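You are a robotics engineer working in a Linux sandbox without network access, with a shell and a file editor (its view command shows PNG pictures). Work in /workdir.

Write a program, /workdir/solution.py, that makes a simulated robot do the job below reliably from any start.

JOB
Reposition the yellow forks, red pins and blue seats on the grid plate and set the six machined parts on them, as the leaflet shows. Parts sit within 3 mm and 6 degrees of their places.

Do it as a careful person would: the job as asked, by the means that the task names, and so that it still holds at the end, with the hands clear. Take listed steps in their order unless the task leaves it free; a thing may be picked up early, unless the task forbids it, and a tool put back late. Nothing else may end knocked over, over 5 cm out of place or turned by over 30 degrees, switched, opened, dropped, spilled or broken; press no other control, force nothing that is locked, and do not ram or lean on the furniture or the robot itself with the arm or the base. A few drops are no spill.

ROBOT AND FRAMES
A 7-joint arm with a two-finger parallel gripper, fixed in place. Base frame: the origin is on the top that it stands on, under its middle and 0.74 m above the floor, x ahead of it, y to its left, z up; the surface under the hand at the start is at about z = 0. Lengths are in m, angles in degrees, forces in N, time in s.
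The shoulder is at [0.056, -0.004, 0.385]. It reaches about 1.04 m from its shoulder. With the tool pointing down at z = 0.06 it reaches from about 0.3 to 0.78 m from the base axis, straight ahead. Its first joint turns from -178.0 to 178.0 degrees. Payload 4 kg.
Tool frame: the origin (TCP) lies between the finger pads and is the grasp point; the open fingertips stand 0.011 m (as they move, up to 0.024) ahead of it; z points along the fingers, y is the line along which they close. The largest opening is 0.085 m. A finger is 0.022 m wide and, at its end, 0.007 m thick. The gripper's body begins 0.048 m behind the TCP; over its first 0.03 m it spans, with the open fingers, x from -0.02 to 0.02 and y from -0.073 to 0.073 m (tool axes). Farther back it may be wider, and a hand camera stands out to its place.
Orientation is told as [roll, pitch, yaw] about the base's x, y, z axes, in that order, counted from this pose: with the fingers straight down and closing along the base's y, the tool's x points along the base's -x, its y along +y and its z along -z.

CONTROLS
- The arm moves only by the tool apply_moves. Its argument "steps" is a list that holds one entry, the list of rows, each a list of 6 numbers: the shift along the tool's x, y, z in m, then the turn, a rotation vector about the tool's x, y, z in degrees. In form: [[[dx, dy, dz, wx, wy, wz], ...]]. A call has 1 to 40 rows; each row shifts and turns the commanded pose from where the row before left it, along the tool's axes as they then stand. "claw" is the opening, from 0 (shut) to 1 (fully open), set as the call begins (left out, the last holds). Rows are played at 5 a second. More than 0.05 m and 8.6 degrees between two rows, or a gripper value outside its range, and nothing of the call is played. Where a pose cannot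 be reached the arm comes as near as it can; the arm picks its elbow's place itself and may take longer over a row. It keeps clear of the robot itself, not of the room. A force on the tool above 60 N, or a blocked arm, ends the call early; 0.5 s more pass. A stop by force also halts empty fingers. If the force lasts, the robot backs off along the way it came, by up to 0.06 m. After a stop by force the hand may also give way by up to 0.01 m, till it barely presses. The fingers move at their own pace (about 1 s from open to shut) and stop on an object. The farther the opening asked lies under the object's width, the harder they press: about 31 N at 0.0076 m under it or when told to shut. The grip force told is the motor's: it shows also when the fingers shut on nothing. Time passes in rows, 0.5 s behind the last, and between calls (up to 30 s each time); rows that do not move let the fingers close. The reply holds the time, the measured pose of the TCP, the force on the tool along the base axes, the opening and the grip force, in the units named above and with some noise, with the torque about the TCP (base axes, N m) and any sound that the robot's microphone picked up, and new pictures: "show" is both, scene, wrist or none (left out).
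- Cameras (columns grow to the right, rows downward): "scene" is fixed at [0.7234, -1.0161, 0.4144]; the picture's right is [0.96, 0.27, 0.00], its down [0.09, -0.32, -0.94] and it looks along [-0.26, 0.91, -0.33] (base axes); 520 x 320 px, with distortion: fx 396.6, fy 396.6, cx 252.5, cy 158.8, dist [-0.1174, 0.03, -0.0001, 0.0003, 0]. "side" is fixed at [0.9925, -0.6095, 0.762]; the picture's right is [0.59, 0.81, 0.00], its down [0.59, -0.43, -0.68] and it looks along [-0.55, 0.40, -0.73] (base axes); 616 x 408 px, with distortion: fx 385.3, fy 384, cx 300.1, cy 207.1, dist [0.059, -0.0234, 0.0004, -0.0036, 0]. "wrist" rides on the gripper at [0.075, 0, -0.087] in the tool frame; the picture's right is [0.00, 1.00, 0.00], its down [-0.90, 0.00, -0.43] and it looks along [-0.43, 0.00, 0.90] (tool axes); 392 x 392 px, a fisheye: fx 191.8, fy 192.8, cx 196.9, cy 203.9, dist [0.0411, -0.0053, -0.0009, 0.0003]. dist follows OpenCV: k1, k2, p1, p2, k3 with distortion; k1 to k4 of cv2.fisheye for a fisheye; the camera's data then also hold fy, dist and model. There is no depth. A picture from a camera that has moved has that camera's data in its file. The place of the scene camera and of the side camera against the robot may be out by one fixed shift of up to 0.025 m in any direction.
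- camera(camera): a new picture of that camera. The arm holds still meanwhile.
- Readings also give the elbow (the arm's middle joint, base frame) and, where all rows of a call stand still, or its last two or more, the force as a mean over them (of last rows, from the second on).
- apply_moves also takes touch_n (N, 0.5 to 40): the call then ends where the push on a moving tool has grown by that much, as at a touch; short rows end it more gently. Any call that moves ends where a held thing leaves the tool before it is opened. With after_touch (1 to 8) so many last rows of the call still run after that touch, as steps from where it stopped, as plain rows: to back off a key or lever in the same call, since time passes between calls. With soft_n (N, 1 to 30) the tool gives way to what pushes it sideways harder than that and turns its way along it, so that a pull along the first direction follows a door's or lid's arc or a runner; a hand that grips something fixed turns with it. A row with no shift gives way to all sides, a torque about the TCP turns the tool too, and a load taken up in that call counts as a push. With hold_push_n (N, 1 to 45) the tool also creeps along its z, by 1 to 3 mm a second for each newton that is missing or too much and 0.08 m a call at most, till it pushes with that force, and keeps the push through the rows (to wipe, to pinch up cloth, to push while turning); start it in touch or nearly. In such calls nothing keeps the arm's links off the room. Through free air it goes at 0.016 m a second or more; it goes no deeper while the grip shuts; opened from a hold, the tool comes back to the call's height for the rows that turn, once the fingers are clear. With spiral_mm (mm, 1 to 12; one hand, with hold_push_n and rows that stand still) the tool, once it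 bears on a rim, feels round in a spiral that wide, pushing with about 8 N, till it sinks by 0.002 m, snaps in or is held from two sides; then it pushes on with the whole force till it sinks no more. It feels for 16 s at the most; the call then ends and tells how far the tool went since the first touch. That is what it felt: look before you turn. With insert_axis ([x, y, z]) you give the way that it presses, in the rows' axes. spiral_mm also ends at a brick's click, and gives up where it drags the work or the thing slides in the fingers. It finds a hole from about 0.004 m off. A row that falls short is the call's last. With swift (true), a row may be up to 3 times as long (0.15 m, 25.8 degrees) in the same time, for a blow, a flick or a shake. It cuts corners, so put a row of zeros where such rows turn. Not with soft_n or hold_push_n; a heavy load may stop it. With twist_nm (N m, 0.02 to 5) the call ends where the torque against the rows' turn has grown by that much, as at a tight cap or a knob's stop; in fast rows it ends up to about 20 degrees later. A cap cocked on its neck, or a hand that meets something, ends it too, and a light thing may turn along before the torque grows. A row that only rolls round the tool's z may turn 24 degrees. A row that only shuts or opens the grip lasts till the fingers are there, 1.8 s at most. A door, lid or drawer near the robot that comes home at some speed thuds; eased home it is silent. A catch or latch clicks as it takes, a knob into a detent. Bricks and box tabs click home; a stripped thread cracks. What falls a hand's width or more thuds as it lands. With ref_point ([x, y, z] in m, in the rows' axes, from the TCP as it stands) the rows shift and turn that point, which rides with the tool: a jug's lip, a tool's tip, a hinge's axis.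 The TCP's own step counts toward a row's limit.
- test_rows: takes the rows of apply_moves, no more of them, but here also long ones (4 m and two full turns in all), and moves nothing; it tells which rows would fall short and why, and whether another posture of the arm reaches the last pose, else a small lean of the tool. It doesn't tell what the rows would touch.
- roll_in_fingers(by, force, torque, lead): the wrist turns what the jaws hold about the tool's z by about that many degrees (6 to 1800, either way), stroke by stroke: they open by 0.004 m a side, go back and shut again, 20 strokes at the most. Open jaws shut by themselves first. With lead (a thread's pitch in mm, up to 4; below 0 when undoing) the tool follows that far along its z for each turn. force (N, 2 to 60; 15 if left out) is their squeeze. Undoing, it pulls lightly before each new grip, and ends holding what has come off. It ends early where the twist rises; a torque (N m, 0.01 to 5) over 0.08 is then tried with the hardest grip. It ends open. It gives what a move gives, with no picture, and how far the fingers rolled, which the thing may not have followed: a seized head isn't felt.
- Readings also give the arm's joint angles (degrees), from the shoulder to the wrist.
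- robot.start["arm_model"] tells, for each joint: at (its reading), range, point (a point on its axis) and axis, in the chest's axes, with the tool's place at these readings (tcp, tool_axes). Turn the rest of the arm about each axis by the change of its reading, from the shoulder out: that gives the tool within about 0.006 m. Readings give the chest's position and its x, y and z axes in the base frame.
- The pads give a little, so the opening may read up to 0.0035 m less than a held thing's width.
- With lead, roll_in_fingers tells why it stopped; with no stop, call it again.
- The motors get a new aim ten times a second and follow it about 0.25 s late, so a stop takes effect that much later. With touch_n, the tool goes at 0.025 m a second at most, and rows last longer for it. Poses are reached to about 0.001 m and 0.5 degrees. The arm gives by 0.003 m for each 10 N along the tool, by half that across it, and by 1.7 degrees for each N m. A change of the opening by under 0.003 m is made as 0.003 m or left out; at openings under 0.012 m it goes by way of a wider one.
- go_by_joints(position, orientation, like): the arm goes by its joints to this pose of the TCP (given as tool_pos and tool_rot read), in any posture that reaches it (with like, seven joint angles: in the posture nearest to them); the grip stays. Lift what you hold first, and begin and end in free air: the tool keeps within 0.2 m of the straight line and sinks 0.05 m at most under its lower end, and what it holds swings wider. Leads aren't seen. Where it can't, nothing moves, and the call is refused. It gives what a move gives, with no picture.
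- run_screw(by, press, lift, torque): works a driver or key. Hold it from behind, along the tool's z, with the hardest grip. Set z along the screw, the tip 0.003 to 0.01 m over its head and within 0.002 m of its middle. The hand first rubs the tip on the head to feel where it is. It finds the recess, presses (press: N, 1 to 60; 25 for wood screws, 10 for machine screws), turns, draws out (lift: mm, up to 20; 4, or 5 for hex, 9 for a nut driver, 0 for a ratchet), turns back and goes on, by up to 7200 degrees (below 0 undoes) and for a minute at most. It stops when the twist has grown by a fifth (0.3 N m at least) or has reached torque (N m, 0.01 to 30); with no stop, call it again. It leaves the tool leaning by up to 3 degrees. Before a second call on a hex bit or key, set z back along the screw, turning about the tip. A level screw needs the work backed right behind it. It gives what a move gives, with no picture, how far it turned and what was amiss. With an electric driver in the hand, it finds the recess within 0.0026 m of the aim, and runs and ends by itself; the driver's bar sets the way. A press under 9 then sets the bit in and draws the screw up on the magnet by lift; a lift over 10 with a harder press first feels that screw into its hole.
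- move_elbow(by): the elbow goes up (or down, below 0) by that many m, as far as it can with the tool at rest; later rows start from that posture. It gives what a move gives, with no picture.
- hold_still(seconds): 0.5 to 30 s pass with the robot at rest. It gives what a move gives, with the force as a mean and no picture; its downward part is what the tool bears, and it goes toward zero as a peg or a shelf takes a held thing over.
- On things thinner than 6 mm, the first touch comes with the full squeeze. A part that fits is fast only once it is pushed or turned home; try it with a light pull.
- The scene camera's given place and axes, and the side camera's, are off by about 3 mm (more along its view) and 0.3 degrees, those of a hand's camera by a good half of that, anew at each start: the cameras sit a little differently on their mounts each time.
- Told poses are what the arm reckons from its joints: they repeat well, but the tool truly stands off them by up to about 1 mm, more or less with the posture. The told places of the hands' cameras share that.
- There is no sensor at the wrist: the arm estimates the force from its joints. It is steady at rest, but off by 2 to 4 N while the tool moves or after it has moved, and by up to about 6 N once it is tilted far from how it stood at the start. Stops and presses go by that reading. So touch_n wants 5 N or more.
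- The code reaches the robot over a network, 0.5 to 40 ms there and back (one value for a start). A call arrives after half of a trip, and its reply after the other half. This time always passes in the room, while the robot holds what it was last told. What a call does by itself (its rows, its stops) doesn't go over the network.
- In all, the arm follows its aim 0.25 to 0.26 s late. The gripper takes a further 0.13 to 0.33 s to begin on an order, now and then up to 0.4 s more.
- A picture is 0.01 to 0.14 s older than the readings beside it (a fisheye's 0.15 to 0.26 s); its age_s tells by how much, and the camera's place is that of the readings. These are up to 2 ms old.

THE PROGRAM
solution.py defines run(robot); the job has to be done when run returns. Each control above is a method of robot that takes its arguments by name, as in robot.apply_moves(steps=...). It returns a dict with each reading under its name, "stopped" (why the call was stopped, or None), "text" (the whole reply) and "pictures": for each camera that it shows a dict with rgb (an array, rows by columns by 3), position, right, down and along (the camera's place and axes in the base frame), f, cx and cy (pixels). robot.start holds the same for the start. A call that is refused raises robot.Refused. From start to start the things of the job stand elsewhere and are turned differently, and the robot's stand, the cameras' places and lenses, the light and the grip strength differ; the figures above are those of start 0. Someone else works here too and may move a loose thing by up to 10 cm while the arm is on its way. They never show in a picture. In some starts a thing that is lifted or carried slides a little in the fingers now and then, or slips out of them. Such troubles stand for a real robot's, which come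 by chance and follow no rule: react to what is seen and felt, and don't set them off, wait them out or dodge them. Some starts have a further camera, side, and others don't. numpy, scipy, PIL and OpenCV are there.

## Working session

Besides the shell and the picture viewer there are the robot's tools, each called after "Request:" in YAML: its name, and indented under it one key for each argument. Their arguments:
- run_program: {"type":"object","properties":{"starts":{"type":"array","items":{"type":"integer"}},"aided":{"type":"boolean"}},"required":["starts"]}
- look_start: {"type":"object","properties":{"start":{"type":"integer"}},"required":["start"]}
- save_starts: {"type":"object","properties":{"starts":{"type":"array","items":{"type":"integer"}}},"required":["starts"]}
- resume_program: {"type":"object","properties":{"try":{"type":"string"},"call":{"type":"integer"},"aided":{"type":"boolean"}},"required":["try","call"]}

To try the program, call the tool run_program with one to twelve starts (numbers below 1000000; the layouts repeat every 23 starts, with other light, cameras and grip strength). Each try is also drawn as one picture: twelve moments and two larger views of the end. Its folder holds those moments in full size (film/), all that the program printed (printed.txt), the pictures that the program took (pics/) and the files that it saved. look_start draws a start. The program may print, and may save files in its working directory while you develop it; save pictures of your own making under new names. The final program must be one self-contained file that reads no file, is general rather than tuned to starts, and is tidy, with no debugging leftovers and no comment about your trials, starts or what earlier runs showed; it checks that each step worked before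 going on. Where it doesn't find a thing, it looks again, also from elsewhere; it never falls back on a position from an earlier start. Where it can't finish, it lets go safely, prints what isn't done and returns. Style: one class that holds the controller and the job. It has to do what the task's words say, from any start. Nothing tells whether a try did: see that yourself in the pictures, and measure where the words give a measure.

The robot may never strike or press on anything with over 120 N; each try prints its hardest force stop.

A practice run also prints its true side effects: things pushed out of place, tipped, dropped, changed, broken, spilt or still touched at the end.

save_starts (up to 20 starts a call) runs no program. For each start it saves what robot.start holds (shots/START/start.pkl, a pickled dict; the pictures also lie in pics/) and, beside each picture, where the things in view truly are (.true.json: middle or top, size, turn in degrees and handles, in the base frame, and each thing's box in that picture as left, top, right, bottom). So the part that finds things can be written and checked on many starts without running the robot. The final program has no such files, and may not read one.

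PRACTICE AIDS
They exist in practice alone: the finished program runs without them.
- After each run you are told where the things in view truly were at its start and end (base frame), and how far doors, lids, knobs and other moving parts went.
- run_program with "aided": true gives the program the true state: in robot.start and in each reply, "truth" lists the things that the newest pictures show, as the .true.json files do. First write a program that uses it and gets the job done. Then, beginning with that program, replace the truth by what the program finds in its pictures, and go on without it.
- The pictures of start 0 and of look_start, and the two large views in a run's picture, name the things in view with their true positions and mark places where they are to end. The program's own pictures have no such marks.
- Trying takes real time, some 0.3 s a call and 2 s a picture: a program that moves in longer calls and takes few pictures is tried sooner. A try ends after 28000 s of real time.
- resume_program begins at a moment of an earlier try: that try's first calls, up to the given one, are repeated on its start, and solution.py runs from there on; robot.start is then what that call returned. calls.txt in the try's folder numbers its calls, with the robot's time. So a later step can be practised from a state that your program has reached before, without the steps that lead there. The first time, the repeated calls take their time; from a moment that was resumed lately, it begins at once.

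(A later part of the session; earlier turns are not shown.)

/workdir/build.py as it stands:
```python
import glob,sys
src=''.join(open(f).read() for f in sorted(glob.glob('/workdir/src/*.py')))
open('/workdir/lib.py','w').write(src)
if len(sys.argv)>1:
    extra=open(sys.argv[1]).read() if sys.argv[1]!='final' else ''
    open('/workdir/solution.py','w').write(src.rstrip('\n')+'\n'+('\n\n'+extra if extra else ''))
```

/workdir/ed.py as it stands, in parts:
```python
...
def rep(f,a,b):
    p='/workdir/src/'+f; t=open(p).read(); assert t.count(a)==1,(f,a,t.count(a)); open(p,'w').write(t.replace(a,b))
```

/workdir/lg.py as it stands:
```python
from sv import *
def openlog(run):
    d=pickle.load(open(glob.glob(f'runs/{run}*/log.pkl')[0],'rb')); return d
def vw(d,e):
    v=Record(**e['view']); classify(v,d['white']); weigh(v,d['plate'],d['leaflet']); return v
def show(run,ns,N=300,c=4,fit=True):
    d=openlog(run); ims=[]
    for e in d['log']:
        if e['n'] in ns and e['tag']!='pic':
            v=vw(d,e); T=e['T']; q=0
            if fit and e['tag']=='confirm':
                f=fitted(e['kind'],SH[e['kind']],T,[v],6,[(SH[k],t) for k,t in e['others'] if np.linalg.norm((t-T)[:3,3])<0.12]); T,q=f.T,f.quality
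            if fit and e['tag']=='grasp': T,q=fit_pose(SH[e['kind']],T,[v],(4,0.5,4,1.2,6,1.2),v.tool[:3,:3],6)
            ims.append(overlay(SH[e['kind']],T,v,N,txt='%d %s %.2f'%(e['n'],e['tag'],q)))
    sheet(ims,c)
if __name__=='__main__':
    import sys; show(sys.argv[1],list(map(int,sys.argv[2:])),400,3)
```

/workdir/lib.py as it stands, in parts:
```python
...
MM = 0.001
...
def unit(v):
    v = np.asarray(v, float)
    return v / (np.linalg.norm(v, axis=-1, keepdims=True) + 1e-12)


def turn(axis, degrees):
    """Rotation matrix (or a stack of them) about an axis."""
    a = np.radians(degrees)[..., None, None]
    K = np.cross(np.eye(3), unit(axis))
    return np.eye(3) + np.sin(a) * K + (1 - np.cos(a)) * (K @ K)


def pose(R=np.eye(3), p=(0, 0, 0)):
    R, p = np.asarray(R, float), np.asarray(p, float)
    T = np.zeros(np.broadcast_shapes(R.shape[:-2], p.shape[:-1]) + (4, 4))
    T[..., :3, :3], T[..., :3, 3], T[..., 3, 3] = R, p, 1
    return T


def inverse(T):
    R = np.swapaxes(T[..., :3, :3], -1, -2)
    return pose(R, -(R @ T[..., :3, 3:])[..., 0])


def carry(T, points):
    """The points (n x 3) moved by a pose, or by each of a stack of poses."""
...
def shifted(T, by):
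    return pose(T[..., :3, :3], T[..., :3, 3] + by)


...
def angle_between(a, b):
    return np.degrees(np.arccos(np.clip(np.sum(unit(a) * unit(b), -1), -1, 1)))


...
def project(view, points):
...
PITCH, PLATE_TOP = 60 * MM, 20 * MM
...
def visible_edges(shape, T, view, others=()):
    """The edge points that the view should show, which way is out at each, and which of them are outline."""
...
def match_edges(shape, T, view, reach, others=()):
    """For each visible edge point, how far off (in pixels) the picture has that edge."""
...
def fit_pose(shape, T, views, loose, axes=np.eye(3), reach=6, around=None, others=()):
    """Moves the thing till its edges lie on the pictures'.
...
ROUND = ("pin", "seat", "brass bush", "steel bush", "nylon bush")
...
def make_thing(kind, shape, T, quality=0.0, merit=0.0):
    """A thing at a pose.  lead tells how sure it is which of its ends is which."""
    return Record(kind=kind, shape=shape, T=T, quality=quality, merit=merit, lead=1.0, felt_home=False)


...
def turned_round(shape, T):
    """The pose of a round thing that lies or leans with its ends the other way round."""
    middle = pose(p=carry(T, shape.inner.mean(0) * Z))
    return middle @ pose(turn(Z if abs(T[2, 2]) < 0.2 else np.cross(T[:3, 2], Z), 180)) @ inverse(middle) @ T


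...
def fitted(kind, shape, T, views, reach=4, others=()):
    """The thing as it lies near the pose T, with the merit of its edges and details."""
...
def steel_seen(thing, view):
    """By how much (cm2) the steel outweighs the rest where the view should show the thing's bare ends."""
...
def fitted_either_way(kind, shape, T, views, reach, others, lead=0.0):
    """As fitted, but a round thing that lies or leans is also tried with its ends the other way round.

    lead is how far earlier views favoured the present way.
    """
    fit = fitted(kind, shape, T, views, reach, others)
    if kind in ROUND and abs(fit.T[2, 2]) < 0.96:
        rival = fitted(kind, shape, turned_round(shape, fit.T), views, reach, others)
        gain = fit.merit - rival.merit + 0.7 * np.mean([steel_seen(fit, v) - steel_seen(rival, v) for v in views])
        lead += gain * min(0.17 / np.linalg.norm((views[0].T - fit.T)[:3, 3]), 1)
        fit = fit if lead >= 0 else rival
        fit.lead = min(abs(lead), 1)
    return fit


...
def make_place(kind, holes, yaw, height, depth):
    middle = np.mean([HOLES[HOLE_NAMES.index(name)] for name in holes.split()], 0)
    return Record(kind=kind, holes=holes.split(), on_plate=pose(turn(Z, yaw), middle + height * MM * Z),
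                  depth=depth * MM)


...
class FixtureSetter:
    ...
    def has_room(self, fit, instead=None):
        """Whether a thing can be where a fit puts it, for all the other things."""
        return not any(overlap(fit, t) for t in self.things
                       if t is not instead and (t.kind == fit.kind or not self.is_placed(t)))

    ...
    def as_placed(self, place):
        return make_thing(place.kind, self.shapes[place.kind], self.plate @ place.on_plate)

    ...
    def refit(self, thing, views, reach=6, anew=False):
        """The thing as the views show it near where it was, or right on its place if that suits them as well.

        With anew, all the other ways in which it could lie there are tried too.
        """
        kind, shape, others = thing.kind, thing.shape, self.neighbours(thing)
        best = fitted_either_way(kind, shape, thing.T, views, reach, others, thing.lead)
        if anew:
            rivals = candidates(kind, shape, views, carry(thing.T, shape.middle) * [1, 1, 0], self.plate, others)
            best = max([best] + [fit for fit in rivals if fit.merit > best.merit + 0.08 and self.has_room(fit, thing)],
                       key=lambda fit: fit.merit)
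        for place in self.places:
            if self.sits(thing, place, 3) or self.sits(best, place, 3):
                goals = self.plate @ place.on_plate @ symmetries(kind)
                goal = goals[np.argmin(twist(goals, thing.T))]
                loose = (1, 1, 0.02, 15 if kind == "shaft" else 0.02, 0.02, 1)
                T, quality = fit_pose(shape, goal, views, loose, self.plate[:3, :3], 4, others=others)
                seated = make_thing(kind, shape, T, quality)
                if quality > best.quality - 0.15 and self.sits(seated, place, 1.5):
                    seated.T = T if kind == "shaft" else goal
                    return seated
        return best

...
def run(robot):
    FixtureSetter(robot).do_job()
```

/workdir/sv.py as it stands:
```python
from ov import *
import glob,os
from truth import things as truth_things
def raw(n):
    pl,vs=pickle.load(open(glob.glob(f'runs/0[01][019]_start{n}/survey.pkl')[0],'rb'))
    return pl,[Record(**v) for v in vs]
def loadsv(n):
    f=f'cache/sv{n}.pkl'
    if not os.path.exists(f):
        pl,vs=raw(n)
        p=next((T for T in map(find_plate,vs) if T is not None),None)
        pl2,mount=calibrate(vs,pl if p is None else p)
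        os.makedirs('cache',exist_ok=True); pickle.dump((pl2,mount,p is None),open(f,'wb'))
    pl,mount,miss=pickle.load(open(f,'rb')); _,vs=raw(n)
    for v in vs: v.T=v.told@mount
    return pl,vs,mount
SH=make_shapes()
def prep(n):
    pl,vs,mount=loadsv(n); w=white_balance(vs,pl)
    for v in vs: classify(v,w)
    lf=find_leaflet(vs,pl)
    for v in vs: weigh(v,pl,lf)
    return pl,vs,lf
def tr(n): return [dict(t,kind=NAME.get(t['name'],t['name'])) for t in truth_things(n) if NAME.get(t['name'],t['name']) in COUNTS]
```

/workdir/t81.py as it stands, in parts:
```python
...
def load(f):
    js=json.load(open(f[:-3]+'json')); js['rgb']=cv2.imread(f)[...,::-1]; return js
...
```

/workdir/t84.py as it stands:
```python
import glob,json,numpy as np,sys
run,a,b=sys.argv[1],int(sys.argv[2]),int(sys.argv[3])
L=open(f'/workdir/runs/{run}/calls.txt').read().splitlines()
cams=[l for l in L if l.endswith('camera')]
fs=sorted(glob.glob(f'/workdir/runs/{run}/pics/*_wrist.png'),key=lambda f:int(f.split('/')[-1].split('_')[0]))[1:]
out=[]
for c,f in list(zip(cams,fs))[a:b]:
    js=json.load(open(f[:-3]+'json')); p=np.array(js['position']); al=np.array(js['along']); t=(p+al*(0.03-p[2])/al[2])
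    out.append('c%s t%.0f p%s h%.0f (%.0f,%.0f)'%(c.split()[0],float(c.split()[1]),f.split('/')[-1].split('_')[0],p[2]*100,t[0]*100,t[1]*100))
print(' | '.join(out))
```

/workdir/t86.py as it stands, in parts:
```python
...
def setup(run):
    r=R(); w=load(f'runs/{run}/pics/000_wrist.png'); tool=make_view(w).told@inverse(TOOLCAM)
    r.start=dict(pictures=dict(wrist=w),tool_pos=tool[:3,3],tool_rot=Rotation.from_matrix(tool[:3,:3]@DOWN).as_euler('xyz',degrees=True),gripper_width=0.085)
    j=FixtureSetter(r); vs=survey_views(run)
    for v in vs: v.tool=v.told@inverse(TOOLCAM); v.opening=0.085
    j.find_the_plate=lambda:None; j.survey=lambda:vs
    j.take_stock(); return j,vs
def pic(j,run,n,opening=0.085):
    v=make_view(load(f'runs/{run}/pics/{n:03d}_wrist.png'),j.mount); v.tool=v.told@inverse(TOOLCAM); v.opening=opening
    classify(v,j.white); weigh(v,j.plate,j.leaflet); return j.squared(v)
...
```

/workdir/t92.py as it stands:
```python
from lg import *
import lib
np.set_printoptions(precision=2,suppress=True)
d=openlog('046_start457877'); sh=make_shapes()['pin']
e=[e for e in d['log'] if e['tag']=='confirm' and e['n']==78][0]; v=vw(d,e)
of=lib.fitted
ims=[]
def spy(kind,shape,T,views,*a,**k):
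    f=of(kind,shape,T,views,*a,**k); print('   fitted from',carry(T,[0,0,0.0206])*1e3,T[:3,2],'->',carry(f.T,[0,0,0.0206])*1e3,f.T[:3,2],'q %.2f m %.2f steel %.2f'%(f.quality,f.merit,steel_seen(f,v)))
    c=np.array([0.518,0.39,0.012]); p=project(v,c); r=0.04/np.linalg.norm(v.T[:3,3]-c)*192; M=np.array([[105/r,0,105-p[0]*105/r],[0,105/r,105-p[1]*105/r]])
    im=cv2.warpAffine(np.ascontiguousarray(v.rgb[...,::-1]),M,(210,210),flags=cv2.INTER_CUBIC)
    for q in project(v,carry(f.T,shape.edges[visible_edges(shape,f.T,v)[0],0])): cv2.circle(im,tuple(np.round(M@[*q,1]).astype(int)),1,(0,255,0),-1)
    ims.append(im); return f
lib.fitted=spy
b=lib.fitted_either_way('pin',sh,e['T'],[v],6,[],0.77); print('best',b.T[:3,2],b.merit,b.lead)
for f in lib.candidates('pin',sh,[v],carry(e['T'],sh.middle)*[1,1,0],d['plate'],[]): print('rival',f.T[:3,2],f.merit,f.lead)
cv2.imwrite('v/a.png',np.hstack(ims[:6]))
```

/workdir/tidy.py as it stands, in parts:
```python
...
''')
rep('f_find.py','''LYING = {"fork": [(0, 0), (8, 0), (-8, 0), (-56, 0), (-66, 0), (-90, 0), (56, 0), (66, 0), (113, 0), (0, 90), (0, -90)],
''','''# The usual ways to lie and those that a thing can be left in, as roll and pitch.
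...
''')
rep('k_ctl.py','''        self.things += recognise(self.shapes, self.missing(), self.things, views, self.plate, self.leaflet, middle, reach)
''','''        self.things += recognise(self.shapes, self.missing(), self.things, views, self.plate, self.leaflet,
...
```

```bash
cd /workdir && cat src/h_plan.py
```

```text
# ---------------------------------------------------------------- choosing grips
# Faces to grip (mm): closing direction, width, middle, half the contact's size
# along one direction in the pads' plane and across it, and a cost.

FACES = {"fork": [(s * X, 68, (0, 15.2, 47), Z, 21, 6.5, 0) for s in (1, -1)]
         + [(s * Y, 13.7, (0, 15.2, 44), Z, 8, 30, 0) for s in (1, -1)]
         + [(s * Y, 13.7, (x, 15.2, 56), Z, 16, 10, 1) for s in (1, -1) for x in (-22, 22)]
         + [(s * X, 80, (0, 4.2, 17.6), Y, 17, 4.5, 3) for s in (1, -1)],
         "pin": [(Y, 23.7, (0, 0, 20.6), Z, 7.4, 0, 0)] + [(s * Z, 46.5, (0, 0, 23.5), X, 2, 2, 3) for s in (1, -1)],
         "seat": [(Y, 37.8, (0, 0, 24), Z, 11, 0, 0)],
         "shaft": [(Y, 27.7, (0, 0, 0), X, 34, 0, 0), (Z, 24, (0, 0, 0), X, 34, 6.5, 0),
                   (Y, 27.7, (22, 0, 0), X, 12, 0, 1), (Z, 24, (22, 0, 0), X, 12, 6.5, 1)],
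         "pillow block": [(Y, 32, (0, 0, 26), Z, 17, 18, 0), (X, 36, (0, 0, 24), Z, 10, 15, 0)],
         "tie bar": [(Y, 21.8, (0, 0, 7.5), X, 34, 7, 0), (Z, 15, (0, 0, 7.5), X, 34, 10, 0),
                     (Y, 21.8, (32, 0, 7.5), X, 20, 7, 1), (Z, 15, (32, 0, 7.5), X, 20, 10, 1)],
         **dict.fromkeys(ROUND[2:], [(Y, 34, (0, 0, 34.1), Z, 4.4, 0, 0), (Y, 28, (0, 0, 15), Z, 14, 0, 2)]
                         + [(s * Z, 38.6, (0, 0, 19.3), X, 9, 9, 2) for s in (1, -1)])}
BACK_OFF, DRAG, REGRIP_COST = 55 * MM, 36 * MM, 3.0
ROOM_TO_OPEN, LEAST_ROOM = 10 * MM, 4.5 * MM
MOST_SKEW = 24 * 37 * MM  # degrees askew times width: the wider a thing, the less the closing fingers can turn it


def make_grips(kind, shape):
    """All sound grips on the thing: the tool's pose in its frame, the width and a cost.

    Grips that differ only by a shift of the pads are one family.
    """
    holds, widths, costs, families = [], [], [], []
    for number, (closing, width, middle, along, long, wide, extra) in enumerate(FACES[kind]):
        width, middle, step = width * MM, np.array(middle) * MM, 4 if extra else 2 if kind in ROUND else 3
        patch = level_grid(np.linspace(-long, long, 21), np.linspace(-wide, wide, 5), 0).reshape(-1, 3) * MM
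        patch = middle + patch @ [along, np.cross(closing, along), closing]
        R = turn(closing, np.arange(0, 360, 7.5)) @ np.stack([np.cross(closing, along), closing, along], 1)
        tip, side = tip_reach(width), 12 if wide or long > 10 else 8
        offsets = level_grid(np.arange(-side, side + 1, step), np.arange(-6, 22, step), 0)
        offsets = offsets[..., [0, 2, 1]] * MM - tip * Z
        hold = pose(R[:, None, None], middle + np.einsum("aij,dxj->adxi", R, offsets))
        at = carry(inverse(hold), patch)
        on_pad = np.minimum(11 * MM - abs(at[..., 0]), 18 * MM - abs(at[..., 2] - tip + 18 * MM))
        share = soft(on_pad, 0.5 * MM, MM) + 1e-9
        centre = np.average(at, -2, np.broadcast_to(share[..., None], at.shape))
        firm = np.average(np.linalg.norm(at - centre[..., None, :], axis=-1), -1, share) * (share.sum(-1) > 4)
        firm = np.minimum(firm / min(firm.max(), 5.5 * MM), 1)
        margin = np.minimum(14 * MM - abs(centre[..., 0]), tip - centre[..., 2])
        lever = np.linalg.norm((carry(inverse(hold), shape.inner.mean(0)) - centre)[..., ::2], axis=-1)
        cost = 3 * (1 - firm) + 1.5 * np.clip(1 - margin / (12 * MM), 0, 1) + lever / 0.05 + extra
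        sound = (firm > 0.45) & (margin > 3 * MM)
        sound[sound] = touch(shape, hold[sound], swept_hand(min(width + ROOM_TO_OPEN, MAX_OPENING))) < -2 * MM
        sound[sound] = touch(shape, hold[sound], shut_pads(width)) < -0.3 * MM
        cost[~sound] = np.inf
        sound[:, 1:] &= cost[:, 1:] < np.minimum.accumulate(cost, 1)[:, :-1] - 0.02
        holds.append(hold[sound]), costs.append(cost[sound]), widths.append(np.full(sound.sum(), width))
        families.append(np.nonzero(sound)[0] + number * len(R))
    hold, width, cost, family = map(np.concatenate, (holds, widths, costs, families))
    _, family = np.unique(family, return_inverse=True)
    heads = [np.argmin(np.where(family == f, cost, np.inf)) for f in range(family.max() + 1)]
    return Record(hold=hold, width=width, cost=cost, family=family, heads=hold[heads])


def swept_hand(width):
    """Points on the inner side of the open hand, at its place and on the way there."""
    points = hand_points(width, range(8))
    points = points[(abs(points[:, 1]) < width / 2 + 8 * MM) & (points[:, 2] > -55 * MM)]
    return np.concatenate([points, points[points[:, 2] > 0] - 0.03 * Z])


def shut_pads(width):
    """Points on the pads just before they meet a thing of the width."""
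    x, y, z = np.meshgrid(np.arange(-12, 13, 3) * MM, np.array([-1, 1]) * (width / 2 + 1.5 * MM),
                          tip_reach(width) + np.arange(1, -39, -3) * MM)
    return np.stack([x, y, z], -1).reshape(-1, 3)


def touch(shape, tools, points):
    """How deep the hand's points reach into the thing, for tool poses in its frame."""
    return depth_in(shape, carry(tools, points)).max(1, initial=-1)


def symmetries(kind, step=15):
    """The turns that leave the thing looking the same."""
    if kind in ROUND:
        return pose(turn(Z, np.arange(0, 360, step)))
    if kind == "fork":
        return np.eye(4)[None]
    rolls = pose(turn(X, np.arange(0, 360, 60) if kind == "shaft" else np.zeros(1)))
    if kind == "tie bar":
        rolls = np.array([np.eye(4), pose(turn(X, 180), 15 * MM * Z)])
    return np.concatenate([rolls, pose(turn(Z, 180)) @ rolls])


def make_station(thing, T, room, bans, hand=None):
    """A pose of the thing, with a first estimate of what each grip costs there.

    Where the thing is picked up (hand is then the hand's present pose, and
    grips like it are preferred) the fingers may come in barely open, or askew
    if it lies loose, since they turn it as they close.  Grips like a ban are barred.
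    """
    grips, same = thing.shape.grips, symmetries(thing.kind)
    if thing.kind in ROUND and abs(T[2, 2]) < 0.98:
        same = pose(turn(Z, np.degrees(np.arctan2(T[2, 1], T[2, 0])))) @ same
    styles = [(0, ROOM_TO_OPEN, 0)] + [(0, LEAST_ROOM, 2.5)] * (hand is not None)
    under = room.floor[map_cells(carry(T, thing.shape.inner))]
    if hand is not None and under.max() == 0 and thing.kind not in ROUND:
        styles += [(skew, ROOM_TO_OPEN + abs(skew) * 0.8 * MM, abs(skew) / 8) for skew in (-12, 12, -24, 24)]
    middle = pose(p=carry(T, thing.shape.middle))
    poses = np.concatenate([middle @ pose(turn(Z, skew)) @ inverse(middle) @ T @ same for skew, _, _ in styles])
    askew, slack, extra = np.repeat(styles, len(same), 0).T
    tools = (poses @ grips.heads[:, None]).reshape(-1, 4, 4)
    lean = angle_between(tools[:, :3, 2], -Z)
    cost = (lean / 50) ** 2 + 2 * tools[:, 2, 1] ** 2 + np.tile(extra, len(grips.heads))
    cost += np.where(lean < 80, postures(tools @ pose(p=15 * MM * Z))[1].min(1), np.inf) * 0.5
    if hand is not None:
        cost += 0.7 * np.minimum(twist(tools, hand) / 15, 1)
    for ban in bans:
        cost[(np.linalg.norm(tools[:, :3, 3] - ban[:3, 3], axis=1) < 0.04) & (twist(tools, ban) < 12)] = np.inf
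    cost = cost.reshape(-1, len(poses))[grips.family]
    up = np.einsum("ek,gkj->jge", poses[:, 2], grips.hold)
    width = grips.width[:, None]
    tips = up[3] + up[2] * tip_reach(width) - 11 * MM * abs(up[0]) - width / 2 * abs(up[1])
    cost[(tips < under.min() + FLOOR_GAP) | (width * abs(askew) > MOST_SKEW)] = np.inf
    return Record(T=T, place=None, poses=poses, askew=askew, slack=slack, room=room, cost=cost, best=cost.min(1),
                  checked=~np.isfinite(cost))


def in_the_hand(T):
    """The station of a thing that is held already."""
    return Record(poses=T[None], slack=np.zeros(1), cost=np.zeros((1, 1)), best=np.zeros(1),
                  checked=np.ones((1, 1), bool))


def check_grips(thing, station, g, e):
    """Adds to the costs of some grips what it takes to get the hand there and away."""
    grips, room = thing.shape.grips, station.room
    for width, slack in set(zip(grips.width[g], station.slack[e])):
        some = (grips.width[g] == width) & (station.slack[e] == slack)
        tools, opening = station.poses[e[some]] @ grips.hold[g[some]], min(width + slack, MAX_OPENING)
        q = postures(tools)[0]
        passed = tools, tools @ pose(p=-BACK_OFF * Z), shifted(tools, 0.05 * Z)
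        strain = np.max([postures(T)[1] for T in passed], 0)
        strain = (strain + arm_crowding(room, q)).min(1)
        cost = np.where(np.isfinite(strain), 0.0, np.inf)
        hand = np.r_[hand_points(opening), hand_points(width, (0, 4))]
        for points in (hand[::7], hand, hand - 0.4 * BACK_OFF * Z, hand - BACK_OFF * Z):
            free = np.isfinite(cost)
            cost[free] = np.maximum(cost[free], crowding(room, carry(tools[free], points)))
        if slack > ROOM_TO_OPEN:
            free = np.nonzero(np.isfinite(cost))[0]
            turned = carry(station.poses[e[some][free]], thing.shape.skin)
            cost[free[(touch(thing.shape, inverse(station.T) @ tools[free], swept_hand(opening)) > -2 * MM)
                      | (room.tops[map_cells(turned)] > turned[..., 2] + 3 * MM).any(1)]] = np.inf
        station.cost[g[some], e[some]] += cost + 0.5 * strain
    station.checked[g, e] = True
    tried = np.zeros((len(grips.heads), len(station.poses)))
    np.add.at(tried, (grips.family[g], e), np.where(np.isfinite(station.cost[g, e]), 0.01, 0.05))
    station.cost += tried[grips.family] * ~station.checked
    station.best = station.cost.min(1)


def cheapest_way(thing, start, stops, ends, patience=150):
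    """The best series of moves from the start, by at most two stops, to one of the ends.

    Gives its cost and its first move, or (inf, None).
    """
    grips = thing.shape.grips
    stations = [start, *stops, *ends]
    first_end = 1 + len(stops)

    def leg_costs(k):
        usable = np.nonzero(np.isfinite(stations[k].best))[0]
        sums = np.array([s.best[usable] for s in stations]) + (stations[k].best + grips.cost)[usable]
        return sums.min(1, initial=np.inf)

    legs = np.array([leg_costs(k) for k in range(len(stations))])
    for _ in range(patience):
        ways = [((0, k), legs[0, k]) for k in range(first_end, len(stations))]
        if stops:
            last = legs[:first_end, first_end:].argmin(1) + first_end
            rest = legs[np.arange(first_end), last][1:] + REGRIP_COST
            k = np.argmin(legs[0, 1:first_end] + rest)
            ways.append(((0, k + 1, last[k + 1]), legs[0, k + 1] + rest[k]))
            both = legs[0, 1:first_end, None] + REGRIP_COST + legs[1:first_end, 1:first_end] + rest
            j, k = np.unravel_index(np.argmin(both), both.shape)
            ways.append(((0, j + 1, k + 1, last[k + 1]), both[j, k]))
        way, total = min(ways, key=lambda w: w[1], default=(None, np.inf))
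        if not np.isfinite(total):
            break
        plan, changed = [], set()
        for a, b in zip(way, way[1:]):
            both = stations[a].best + stations[b].best + grips.cost
            g = np.argmin(both)
            plan.append((stations[a], g, stations[b]))
            for k in (a, b):
                s = stations[k]
                if not s.checked[g, np.argmin(s.cost[g])]:
                    usable = np.nonzero(np.isfinite(both))[0]
                    usable = usable[np.isfinite(s.best[usable])]
                    elsewhere = both[usable] - s.best[usable]
                    whole = np.where(s.checked[usable], np.inf, s.cost[usable] + elsewhere[:, None])
                    top = np.argsort(whole, axis=None)[:min(120, np.isfinite(whole).sum())]
                    check_grips(thing, s, usable[top // whole.shape[1]], top % whole.shape[1])
                    changed.add(k)
        if not changed:
            a, g, b = plan[0]
            i, j = np.argmin(a.cost[g]), np.argmin(b.cost[g])
            return total, Record(pick=a.poses[i] @ grips.hold[g], hold=grips.hold[g], width=grips.width[g],
                                 opening=min(grips.width[g] + a.slack[i], MAX_OPENING), goal=b.poses[j], place=b.place)
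        for k in changed:
            legs[k] = legs[:, k] = leg_costs(k)
    return np.inf, None


# ---------------------------------------------------------------- the leaflet's steps
# Each place: what goes there, between which holes, its heading on the plate,
# the height of its origin over the plate and how far it slides home (mm).

STEPS = [[("fork", "A3 A4", -90, -13, 13), ("fork", "C3 C4", 90, -13, 13)],
         [("pin", hole, 0, -13, 13) for hole in ("A1", "B1", "C1", "D2")],
         [("seat", hole, 0, -12.7, 13) for hole in ("E4", "F3", "G4")],
         [("pillow block", "A1 B1", 0, 16, 19)], [("tie bar", "C1 D2", 45, 16, 19)],
         [("shaft", "A3 C4", 0, 45.8, 24)],
         [("brass bush", "E4", 0, 12.7, 11)], [("steel bush", "F3", 0, 12.7, 11)], [("nylon bush", "G4", 0, 12.7, 11)]]


def make_place(kind, holes, yaw, height, depth):
    middle = np.mean([HOLES[HOLE_NAMES.index(name)] for name in holes.split()], 0)
    return Record(kind=kind, holes=holes.split(), on_plate=pose(turn(Z, yaw), middle + height * MM * Z),
                  depth=depth * MM)


def hole_places(kind):
    """Every place in the plate's holes that a fork, a pin or a seat could take."""
    if kind != "fork":
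        return [make_place(kind, name, 0, -13, 13) for name in HOLE_NAMES] * (kind in PEGGED)
    return [make_place(kind, f"{a} {b}", heading(q - p) + flip, -13, 13)
            for (a, p), (b, q) in itertools.combinations(zip(HOLE_NAMES, HOLES), 2)
            if np.linalg.norm(q - p) < 1.01 * PITCH for flip in (0, 180)]


def clearance(room, plate, level=0.0):
    """For each cell of the map, how far off the bench's edges, the stand and all above the level are."""
    grid = map_grid(0.07)
    local = carry(inverse(plate), grid)[..., :2]
    on_bench = np.all((local > BENCH[0] + 0.03) & (local < BENCH[1]), -1)
    free = (room.tops <= level) & on_bench & (stand_distance(grid) > 0.03)
    return cv2.distanceTransform(free.astype(np.uint8), cv2.DIST_L2, 5) * CELL


def free_spots(room, plate, count, keep_off=()):
    """Roomy places on the bench that the hand reaches well, away from some points."""
    grid, gap = map_grid()[::4, ::4], clearance(room, plate)[::4, ::4]
    merit = np.minimum(gap, 0.13) - 0.35 * abs(np.linalg.norm(grid, axis=-1) - 0.5) - (gap < 0.075)
    merit -= 0.006 * np.maximum(abs(heading(grid - SHOULDER)) - 65, 0)
    for point in keep_off:
        merit -= 0.2 * (np.linalg.norm(grid - point, axis=-1) < 0.16)
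    spots = []
    while len(spots) < count and merit.max() > -0.5:
        spots.append(grid[np.unravel_index(np.argmax(merit), merit.shape)])
        merit -= np.linalg.norm(grid - spots[-1], axis=-1) < 0.14
    return spots


def plan_drag(thing, room, plate):
    """The tool's pose with the shut fingertips on the thing's back, and a shift that gains the thing room."""
    solid, skin = carry(thing.T, thing.shape.solid), carry(thing.T, thing.shape.skin)
    back = solid[solid[:, 2] > solid[:, 2].max() - 1.5 * MM].mean(0)
    gap = np.minimum(clearance(room, plate, skin[:, 2].min() + 5 * MM), 0.04)
    shifts = turn(Z, np.arange(0, 360, 15)) @ X * DRAG
    gaps = gap[map_cells(skin + np.multiply.outer([0.2, 0.5, 1], shifts)[:, :, None])]
    gains = (gaps.mean(2) + gaps.min(2)).sum(0) - 0.01 * np.linalg.norm(back + shifts, axis=1)
    hand = hand_points(0.0)
    for by in shifts[np.argsort(-gains)[:6]]:
        R = np.tile(SLANTS, (3, 1, 1))
        aside = np.repeat([-0.15, 0, 0.15], len(SLANTS))
        tools = pose(R, back - R[:, :, 2] * tip_reach(0) + aside[:, None] * by)
        tools[:, 2, 3] += back[2] - MM - carry(tools, hand)[..., 2].min(1)
        cost = angle_between(R[:, :, 2], -Z) / 15 + 3 * aside - 0.5 * abs(R[:, :, 0] @ unit(by))
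        for shift in (0.03 * Z, 0 * by, by / 2, by):
            q, strain = postures(shifted(tools, shift))
            cost += ((strain + arm_crowding(room, q)).min(1) + crowding(room, carry(shifted(tools, shift), hand))) / 3
        if np.isfinite(cost).any():
            return tools[np.argmin(cost)], by
    return None, None
```

```bash
cd /workdir && export OMP_NUM_THREADS=1 OPENBLAS_NUM_THREADS=1 && cp lib.py lib_old.py && python3 - <<'E'
import subprocess
subprocess.run(['python3','build.py'])
import shutil; shutil.copy('lib.py','lib_old.py')
E
cat ed.py; cat > t93.py <<'E'
# collects lying round things (confirm events) and placed pins into a compact set
from lg import *
import sys
L=[];P=[]
for f in sorted(glob.glob('runs/0[2-4]*/log.pkl')):
    d=pickle.load(open(f,'rb')); run=f.split('/')[1]
    base={k:d.get(k) for k in ('white','plate','leaflet')}
    for e in d['log']:
        if e['tag']=='confirm' and e['kind'] in ROUND:
            r=dict(run=run,d=base,**{k:e[k] for k in ('n','kind','T','view','others')})
            if abs(e['T'][2,2])<0.5: L.append(r)
            elif e['kind']=='pin' and e['T'][2,2]>0.98 and abs(e['T'][2,3]-(PLATE_TOP-0.013))<0.004: P.append(r)
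print(len(L),len(P)); import collections; print(collections.Counter(r['kind'] for r in L))
pickle.dump(L,open('cache/lying.pkl','wb')); pickle.dump(P,open('cache/pins.pkl','wb'))
E
time python3 t93.py; ls -la cache/lying.pkl cache/pins.pkl
```

```text
def sub(f,a,b):
    f='/workdir/src/'+f; s=open(f).read(); assert s.count(a)==1,(f,s.count(a),a); open(f,'w').write(s.replace(a,b))
def between(f,a,b,new):
    f='/workdir/src/'+f; s=open(f).read(); i=s.index(a); k=s.index(b,i+1) if b else len(s); open(f,'w').write(s[:i]+new+s[k:])

def rep(f,a,b):
    p='/workdir/src/'+f; t=open(p).read(); assert t.count(a)==1,(f,a,t.count(a)); open(p,'w').write(t.replace(a,b))
786 342
Counter({'pin': 470, 'seat': 271, 'steel bush': 25, 'nylon bush': 17, 'brass bush': 3})
-rw-r--r-- 1 agent agent 363514673 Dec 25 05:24 cache/lying.pkl
-rw-r--r-- 1 agent agent 158322231 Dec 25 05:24 cache/pins.pkl
real	0m23.820s
user	0m16.425s
sys	0m4.969s
```

```bash
cd /workdir && export OMP_NUM_THREADS=1 OPENBLAS_NUM_THREADS=1 && python3 - <<'E'
from ed import rep
rep('f_find.py','''        rival = fitted(kind, shape, turned_round(shape, fit.T), views, reach, others)
        gain =''','''        rival = fitted(kind, shape, turned_round(shape, fit.T), views, reach, others)
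        if rival.merit > fit.merit + 0.05:
            # The rival may be better only for having begun nearer.
            again = fitted(kind, shape, turned_round(shape, rival.T), views, reach, others)
            fit = max(fit, again, key=lambda f: f.merit)
        gain =''')
rep('k_ctl.py','''            best = max([best] + [fit for fit in rivals if fit.merit > best.merit + 0.08 and self.has_room(fit, thing)],
                       key=lambda fit: fit.merit)
''','''            rivals = [fit for fit in rivals if fit.merit > best.merit + 0.08 and self.has_room(fit, thing)]
            best = max(rivals, key=lambda fit: fit.merit, default=best)
            along = best.T[:3, 2] @ thing.T[:3, 2]
            if rivals and kind in ROUND and abs(along) > 0.8 and abs(best.T[2, 2]) < 0.5:
                # It has only rolled, so what is known of its ends still counts.
                rolled = best.T if along > 0 else turned_round(shape, best.T)
                best = fitted_either_way(kind, shape, rolled, views, 4, others, thing.lead)
''')
E
python3 build.py; cat > t94.py <<'E'
# rolled lying things: how often do the ends get reversed, old against new
from lg import *
import lib, lib_old, sys
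from multiprocessing import Pool
L=pickle.load(open('cache/lying.pkl','rb'))
def stub(m,r):
    j=object.__new__(m.FixtureSetter); j.plate=r['d']['plate']; j.held=None
    j.places=[m.make_place(*row) for s in m.STEPS for row in s]
    j.things=[m.make_thing(k,SH[k],T) for k,T in r['others']]; return j
def one(k):
    r=L[k]; v=vw(r['d'],r); sh=SH[r['kind']]; rng=np.random.default_rng(k)
    t=make_thing(r['kind'],sh,r['T']); f=stub(lib_old,r).refit(t,[v],anew=True)
    if f.quality<0.4 or f.T[:3,2]@r['T'][:3,2]<0.9: return None
    side=unit(np.cross(f.T[:3,2],Z)); out=[]
    for far in (7,10,13):
        T=shifted(f.T,side*far*MM*rng.choice([-1,1])); c=pose(p=carry(T,sh.middle)); T=c@pose(turn(Z,rng.normal()*5))@inverse(c)@T
        row=[]
        for m in (lib_old,lib):
            t=m.make_thing(r['kind'],sh,T); t.lead=0.6; g=stub(m,r).refit(t,[v],anew=True)
            row.append((g.T[:3,2]@f.T[:3,2],np.linalg.norm(carry(g.T,sh.middle)-carry(f.T,sh.middle)),g.quality,g.lead))
        out.append(row)
    return k,r['kind'],np.array(out)
if __name__=='__main__':
    ks=[k for k,r in enumerate(L) if r['kind']=='pin'][::int(sys.argv[1])]+[k for k,r in enumerate(L) if r['kind']!='pin'][::4*int(sys.argv[1])]
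    with Pool(2) as p: res=[x for x in p.map(one,ks) if x]
    for grp in ('pin','other'):
        A=np.array([x[2] for x in res if (x[1]=='pin')==(grp=='pin')]); print(grp,len(A))
        for m,name in enumerate(('old','new')):
            a=A[:,:,m]; acc=a[...,2]>0.48
            print(' ',name,'accepted',acc.sum(0),'reversed',(acc&(a[...,0]<0)).sum(0),'rev with lead>.3',(acc&(a[...,0]<0)&(a[...,3]>0.3)).sum(0),'off',(acc&(a[...,1]>0.004)).sum(0))
    for k,kind,a in res:
        if ((a[:,1,0]<0)&(a[:,1,2]>0.48)).any(): print(L[k]['run'],L[k]['n'],kind,np.round(a[:,1],2).tolist())
E
python3 t92.py; time timeout 560 python3 t94.py 3
```

```text
   fitted from [525.55 397.6   12.25] [-0.71  0.71 -0.  ] -> [521.56 393.94  11.85] [-0.83  0.56 -0.  ] q 0.19 m 0.27 steel -0.37
   fitted from [521.73 393.82  11.85] [ 0.83 -0.56 -0.  ] -> [517.55 390.66  11.85] [ 0.69 -0.72 -0.  ] q 0.58 m 0.74 steel 0.84
   fitted from [517.41 390.8   11.85] [-0.69  0.72 -0.  ] -> [517.69 390.63  11.85] [-0.68  0.73 -0.  ] q 0.58 m 0.73 steel 0.99
best [-0.68  0.73 -0.  ] 0.7302729 0.8673309273819036
   fitted from [515.14 394.98  11.85] [ 0.87 -0.5   0.  ] -> [517.57 390.64  11.85] [ 0.69 -0.72  0.  ] q 0.57 m 0.71 steel 0.83
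   fitted from [517.43 390.79  11.85] [-0.69  0.72  0.  ] -> [517.68 390.63  11.85] [-0.68  0.73 -0.  ] q 0.58 m 0.73 steel 1.00
   fitted from [517.57 390.58  20.3 ] [0. 0. 1.] -> [522.01 386.76  20.3 ] [ 0. -0.  1.] q 0.44 m 0.24 steel -1.23
rival [-0.68  0.73 -0.  ] 0.7292796 0.12043252262124358
rival [ 0. -0.  1.] 0.24194774 1.0
pin 151
  old accepted [143 138 134] reversed [ 2 22  8] rev with lead>.3 [ 1 18  8] off [ 2 22  8]
  new accepted [145 142 137] reversed [0 0 0] rev with lead>.3 [0 0 0] off [0 0 0]
other 26
  old accepted [26 26 24] reversed [0 1 1] rev with lead>.3 [0 0 1] off [0 1 1]
  new accepted [26 26 24] reversed [0 0 0] rev with lead>.3 [0 0 0] off [0 0 0]
real	3m24.459s
user	6m15.618s
sys	0m1.074s
```

```bash
cd /workdir && export OMP_NUM_THREADS=1 OPENBLAS_NUM_THREADS=1 && cat > t95.py <<'E'
# upright against inverted for pins in holes
from lg import *
import t86
np.set_printoptions(precision=2,suppress=True)
P=pickle.load(open('cache/pins.pkl','rb')); sh=SH['pin']
FLIP=pose(turn(X,180),41.2*MM*Z)
def score(T,v,others):
    out=[]
    for S in (T,T@FLIP):
        S,q=fit_pose(sh,S,[v],(1,1,0.3,0.3,0.3,1),reach=2.5,others=others)
        keep,_,outline=visible_edges(sh,S,v,others); m=match_edges(sh,S,v,2.5,others)
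        stub=(sh.colours[keep]=='metal')&(m.points[:,2]>PLATE_TOP+0.016)
        qs=(m.weight*np.exp(-0.5*(m.off/0.6)**2))[stub&m.main].mean() if (stub&m.main).any() else 0
        out.append((q,qs,steel_seen(make_thing('pin',sh,S),v)))
    return np.array(out)
def one(r):
    v=vw(r['d'],r); return score(r['T'],v,[(SH[k],t) for k,t in r['others'] if np.linalg.norm((t-r['T'])[:3,3])<0.12])
if __name__=='__main__':
    A=np.array([one(r) for r in P]); ok=A[:,0,0]>0.33; D=(A[:,0]-A[:,1])[ok]; print(ok.sum())
    for k in range(3): print(k,np.percentile(D[:,k],[0,1,5,25,50,75,100]))
    run='045_start457877'; j,vs=t86.setup(run)
    T=j.as_placed(j.places[2]).T
    for n in (117,):
        print(n,score(T,t86.pic(j,run,n,0.034),[]))
    pickle.dump(A,open('cache/pinscores.pkl','wb'))
E
time python3 t95.py; python3 t84.py 045_start457877 105 215
```

```text
341
0 [-0.1  -0.09 -0.08 -0.05 -0.03 -0.01  0.1 ]
1 [-0.3  -0.25 -0.15 -0.05  0.    0.06  0.5 ]
2 [-0.15  0.25  0.3   0.37  0.43  0.49  1.16]
117 [[0.63 0.23 0.91]
 [0.71 0.24 0.7 ]]
c555 t1375 p614 h18 (53,17) | c562 t1400 p621 h18 (52,17) | c566 t1407 p625 h15 (81,6) | c574 t1423 p633 h20 (59,10) | c580 t1432 p639 h20 (59,8) | c584 t1439 p643 h20 (43,43) | c592 t1456 p652 h20 (44,3) | c598 t1464 p658 h23 (45,2) | c602 t1474 p662 h16 (23,19) | c610 t1486 p670 h17 (37,6) | c616 t1494 p676 h19 (37,6) | c618 t1497 p678 h16 (42,27) | c626 t1509 p686 h17 (30,2) | c632 t1516 p692 h19 (29,2) | c634 t1520 p694 h26 (52,13) | c636 t1523 p696 h25 (29,6) | c640 t1530 p700 h21 (38,1) | c644 t1536 p705 h22 (62,14) | c648 t1541 p709 h25 (57,21) | c652 t1558 p713 h22 (60,29) | c656 t1581 p717 h32 (60,29) | c660 t1611 p721 h29 (56,26) | c664 t1643 p726 h31 (59,13) | c668 t1649 p730 h31 (27,-2) | c672 t1660 p734 h31 (17,22) | c676 t1667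 p738 h33 (50,24) | c680 t1678 p742 h31 (78,40) | c682 t1682 p744 h31 (82,13) | c686 t1690 p748 h33 (40,6) | c688 t1715 p750 h20 (53,19) | c690 t1718 p752 h26 (51,19) | c694 t1723 p757 h22 (50,24) | c698 t1732 p761 h19 (65,22) | c702 t1738 p765 h25 (60,19) | c706 t1750 p769 h25 (62,29) | c710 t1768 p773 h29 (55,30) | c715 t1796 p778 h29 (78,28) | c717 t1819 p781 h32 (58,14) | c722 t1831 p786 h31 (20,-6) | c726 t1838 p790 h31 (18,22) | c728 t1842 p792 h33 (50,24) | c732 t1853 p796 h31 (78,39) | c734 t1857 p798 h31 (82,13) | c738 t1864 p802 h33 (40,6) | c748 t1901 p812 h26 (55,25) | c752 t1907 p816 h22 (58,29) | c756 t1915 p820 h20 (56,22) | c758 t1920 p823 h26 (55,24) | c762 t1925 p827 h22 (58,27) | c766 t1931 p831 h20 (56,23) | c774 t1950 p839 h26 (55,24) | c778 t1955 p843 h22 (58,27) | c782 t1963 p847 h20 (56,21) | c784 t1968 p849 h26 (55,22) | c788 t1974 p853 h22 (58,26) | c792 t1981 p857 h20 (56,21) | c802 t2011 p867 h26 (62,10) | c806 t2016 p871 h22 (63,7) | c808 t2024 p874 h19 (64,9) | c810 t2029 p876 h26 (65,8) | c814 t2034 p880 h22 (65,6) | c816 t2041 p882 h19 (63,9) | c820 t2047 p886 h25 (64,8) | c822 t2055 p888 h19 (64,10) | c832 t2076 p898 h26 (64,8) | c836 t2082 p902 h22 (65,6) | c838 t2090 p904 h19 (64,9) | c840 t2095 p906 h26 (65,8) | c844 t2100 p910 h22 (66,6) | c846 t2110 p912 h19 (64,9) | c850 t2116 p916 h25 (65,8) | c858 t2136 p925 h26 (65,8) | c862 t2142 p929 h22 (66,6) | c872 t2168 p939 h26 (55,11) | c876 t2173 p943 h22 (54,15) | c878 t2187 p945 h26 (53,10) | c882 t2192 p949 h22 (51,14) | c886 t2206 p953 h20 (53,14) | c894 t2224 p961 h26 (51,14) | c896 t2228 p963 h22 (52,10) | c900 t2238 p967 h26 (52,12) | c902 t2242 p969 h25 (29,6) | c906 t2249 p974 h21 (38,1) | c910 t2254 p978 h22 (62,14) | c914 t2260 p982 h25 (57,21) | c918 t2278 p986 h22 (61,29) |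 c922 t2304 p990 h32 (60,29) | c926 t2331 p994 h29 (56,26) | c930 t2358 p998 h26 (72,1) | c934 t2365 p1002 h22 (64,-6) | c936 t2376 p1005 h28 (67,-16) | c940 t2400 p1009 h28 (79,5) | c944 t2424 p1013 h15 (53,14) | c948 t2430 p1017 h26 (48,17) | c950 t2450 p1019 h22 (47,14) | c954 t2483 p1023 h29 (65,21) | c958 t2513 p1028 h29 (60,23) | c962 t2542 p1032 h31 (58,14) | c967 t2553 p1037 h31 (20,-6) | c971 t2560 p1041 h31 (18,22) | c973 t2564 p1043 h33 (50,24) | c977 t2575 p1047 h31 (78,39) | c979 t2580 p1049 h31 (82,13) | c983 t2587 p1053 h33 (40,7) | c985 t2619 p1055 h26 (43,11) | c987 t2622 p1057 h22 (43,7) | c991 t2648 p1062 h25 (32,-4) | c996 t2660 p1067 h25 (43,-11) | c1001 t2678 p1072 h32 (41,-2) | c1005 t2696 p1076 h29 (24,-11)
real	1m53.115s
user	1m51.013s
sys	0m2.389s
```

```bash
cd /workdir && export OMP_NUM_THREADS=1 OPENBLAS_NUM_THREADS=1 && cat > t96.py <<'E'
# gain of single views for the right way round
from lg import *
from multiprocessing import Pool
np.set_printoptions(precision=2,suppress=True)
L=[r for r in pickle.load(open('cache/lying.pkl','rb')) if r['kind']=='pin']; sh=SH['pin']
def one(r):
    v=vw(r['d'],r); o=[(SH[k],t) for k,t in r['others'] if np.linalg.norm((t-r['T'])[:3,3])<0.12]
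    f=fitted_either_way('pin',sh,r['T'],[v],6,o,0.0)
    return np.sign(f.T[:3,2]@r['T'][:3,2])*f.lead,f.quality,angle_between(f.T[:3,2],v.T[:3,3]-carry(f.T,sh.middle)),np.linalg.norm(v.T[:3,3]-f.T[:3,3])
if __name__=='__main__':
    with Pool(2) as p: A=np.array(p.map(one,L))
    ok=A[:,1]>0.4; print(ok.sum(),np.percentile(A[ok,0],[0,1,2,5,10,25,50,75]))
    for k in np.argsort(np.where(ok,A[:,0],9))[:25]: print(L[k]['run'],L[k]['n'],A[k])
    for a in range(0,180,20):
        s=ok&(A[:,2]>=a)&(A[:,2]<a+20)
        if s.any(): print(a,s.sum(),np.percentile(A[s,0],[0,5,50,95]))
E
time python3 t96.py
```

```text
459 [-0.77 -0.22 -0.1   0.01  0.1   0.22  0.35  0.52]
033_start144 222 [-0.77  0.54 92.1   0.17]
025_start79 221 [ -0.38   0.65 116.51   0.16]
025_start71 293 [-0.34  0.41 63.64  0.19]
033_start142 189 [-0.31  0.62 92.81  0.17]
033_start143 225 [-0.24  0.58 91.5   0.17]
046_start457877 80 [ -0.2    0.66 139.91   0.17]
025_start80 119 [ -0.2    0.68 139.19   0.16]
023_start63 183 [ -0.18   0.64 139.29   0.17]
032_start131 146 [-0.14  0.59 64.93  0.18]
034_start157 201 [ -0.1    0.73 139.49   0.16]
022_start43 262 [-0.09  0.47 90.69  0.18]
025_start72 427 [-0.06  0.55 29.79  0.2 ]
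034_start157 197 [-0.05  0.6  81.96  0.17]
022_start43 292 [-0.04  0.41 92.52  0.17]
023_start63 179 [ -0.02   0.76 138.92   0.17]
033_start145 92 [ -0.02   0.76 140.04   0.16]
022_start43 234 [-0.    0.57 92.6   0.17]
034_start154 132 [  0.     0.51 120.02   0.16]
023_start63 187 [ 0.01  0.7  42.01  0.2 ]
033_start132 227 [  0.01   0.54 123.9    0.17]
020_start4 72 [  0.01   0.72 144.38   0.16]
033_start144 242 [ 0.01  0.65 41.35  0.2 ]
033_start143 201 [ 0.01  0.67 34.9   0.2 ]
034_start155 98 [  0.01   0.5  123.66   0.17]
033_start132 254 [ 0.03  0.67 41.01  0.2 ]
0 1 [0.24 0.24 0.24 0.24]
20 6 [-0.06 -0.04  0.19  0.3 ]
40 142 [0.01 0.06 0.24 0.4 ]
60 46 [-0.34  0.06  0.47  0.75]
80 136 [-0.77  0.04  0.57  0.83]
100 91 [-0.38  0.2   0.39  0.65]
120 32 [-0.2  -0.18  0.16  0.42]
140 5 [-0.02 -0.01  0.1   0.23]
real	1m13.712s
user	2m8.932s
sys	0m2.224s
```

```bash
cd /workdir && export OMP_NUM_THREADS=1 OPENBLAS_NUM_THREADS=1 && rm -f v/a.png && cat > t97.py <<'E'
from lg import *
L=pickle.load(open('cache/lying.pkl','rb')); sh=SH['pin']
want=[('033_start144',222),('025_start79',221),('025_start71',293),('033_start142',189),('033_start143',225),('046_start457877',80),('025_start80',119),('023_start63',183),('032_start131',146),('034_start157',201),('022_start43',262),('034_start157',197)]
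ims=[]
for run,n in want:
    r=[r for r in L if r['run']==run and r['n']==n][0]; v=vw(r['d'],r)
    f=fitted('pin',sh,r['T'],[v],6); c=carry(f.T,sh.middle); p=project(v,c); rr=0.036/np.linalg.norm(v.T[:3,3]-c)*192; M=np.array([[140/rr,0,140-p[0]*140/rr],[0,140/rr,140-p[1]*140/rr]])
    im=cv2.warpAffine(np.ascontiguousarray(v.rgb[...,::-1]),M,(280,280),flags=cv2.INTER_CUBIC)
    q=project(v,carry(f.T,[0,0,0.05])); cv2.circle(im,tuple(np.round(M@[*q,1]).astype(int)),3,(0,255,0),-1)
    cv2.putText(im,f'{run} {n}',(2,12),0,0.45,(0,255,255),1); ims.append(im)
cv2.imwrite('v/a.png',np.vstack([np.hstack(ims[k:k+4]) for k in (0,4,8)]))
E
python3 t97.py; for x in "033_start144 222" "025_start79 221" "025_start80 119" "023_start63 183" "034_start157 201"; do set -- $x; echo == $1; grep -n -B3 -A4 "^\[$2 " runs/$1/dbg.txt | cut -c1-130; done
```

```text
== 033_start144
57-[214 t474] STOP apply_moves stopped in row 5: it sank and bears again, or is held from two sides; the commanded pose i
58-[214 t482] push True 13.0s [-2.5 -0.8 -0.4] F [-2.2 -2.  -0.2]
59-[218 t486] confirm pin q 0.63 moved 3.1 0.7 err [-0.   0.5 -0.6] tilt 0/0 PLACED 
60:[222 t493] confirm pin q 0.54 moved 5.0 179.4 err [-0.8  0.1 -0.2] tilt 90/90  lead 0.64
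61-[226 t502] confirm pin q 0.57 moved 0.6 2.2 err [-0.7  0.7 -0.2] tilt 90/90  lead 0.98
62-[226 t502] PICK pin [651.9 341.5  11.8] tilt 0 w 24 open 33 -> bench tilt 0
63-[237 t521] lowered [612.  -75.8  25.8] [-0.5  0.8  0.9]
64-[238 t521] confirm pin q 0.57 moved 1.1 3.6 err [-0.4  1.2 -0.2] tilt 90/90  
== 025_start79
66-[209 t457] forget pin [666.2 -23.4  -0.3]
67-[211 t460] SEARCH ['pin']
68-[217 t468] searched; missing []
69:[221 t481] confirm pin q 0.64 moved 5.9 178.9 err [-1.3  0.4 -0.2] tilt 90/90  lead 0.43
70:[221 t481] PICK pin [754.1 -28.3  11.8] tilt 0 w 24 open 33 -> bench tilt 0
71-[231 t499] DROPPED pin [459.8 355.3  29.8]
72-*** Trying again: the pin slipped.
73-[231 t503] RECOVER pin 0.0236
74-[238 t514] lowered [316.  364.4  46.3] [  0.4   0.  -15.3]
== 025_start80
24-[108 t243] grasp w 23.6 [ 0.3  0.1 -0.2] [0.1 0.  0.2] err [ 0.1  0.3 -0.4] tilt 0/1
25-[110 t247] push True 4.5s [0.6 0.1 0.1] F [-3.6 -2.2  7.3]
26-[114 t251] confirm pin q 0.75 moved 1.5 0.3 err [ 1.5  0.5 -0.6] tilt 0/0 PLACED 
27:[119 t263] confirm pin q 0.68 moved 5.4 179.4 err [ 0.6  0.9 -0.2] tilt 90/90  lead 0.24
28-[123 t272] confirm pin q 0.66 moved 1.0 0.3 err [ 1.6  1.1 -0.2] tilt 90/90  lead 0.53
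29-[123 t272] PICK pin [292.8 432.2  11.8] tilt 22 w 24 open 33 -> ['D2'] tilt 68
30-[132 t291] grasp w 23.6 [-1.2  0.3  0.4] [-0.   0.1 -0. ] err [-0.1  0.7 -0.7] tilt 0/0
31-[134 t296] push True 4.9s [ 0.  -0.6  0.1] F [-4.3 -1.2  8.4]
== 023_start63
45-[173 t345] searched; missing []
46-[175 t349] confirm pin q 0.56 moved 2.2 0.7 err [ 0.6 -1.8 -0.2] tilt 90/90  
47-[179 t356] confirm pin q 0.77 moved 5.5 180.0 err [-1.8 -6.7 -0.2] tilt 90/90  lead 0.06
48:[183 t364] confirm pin q 0.64 moved 6.1 178.7 err [ 0.1 -0.9 -0.2] tilt 90/90  lead 0.13
49-[187 t371] confirm pin q 0.70 moved 0.5 4.2 err [-0.  -1.4 -0.2] tilt 90/90  lead 0.14
50-[187 t371] PICK pin [500.2 -46.1  11.8] tilt 22 w 24 open 33 -> ['D2'] tilt 68
51-[196 t388] grasp w 24.0 [-1.4  0.6  0.1] [-0.1  0.  -0.2] err [ 1.  -0.3 -1. ] tilt 0/1
52-[198 t392] push True 3.6s [ 0.2 -0.1  0.2] F [-2.5 -0.7  4.5]
== 034_start157
59-[189 t385] SEARCH ['pin']
60-[195 t394] searched; missing []
61-[197 t400] confirm pin q 0.60 moved 5.2 178.8 err [ 4.9  0.  -0.2] tilt 90/90  lead 0.04
62:[201 t408] confirm pin q 0.73 moved 6.2 178.7 err [-1.3 -0.7 -0.2] tilt 90/90  lead 0.05
63-[205 t419] confirm pin q 0.81 moved 2.0 2.0 err [-0.   0.9 -0.2] tilt 90/90  lead 0.29
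64-[205 t419] PICK pin [489.4 142.   31.8] tilt 22 w 24 open 33 -> ['C1'] tilt 68
65-[212 t426] DROPPED pin [455.6 142.1  96.8]
66-*** Trying again: the pin slipped.
```

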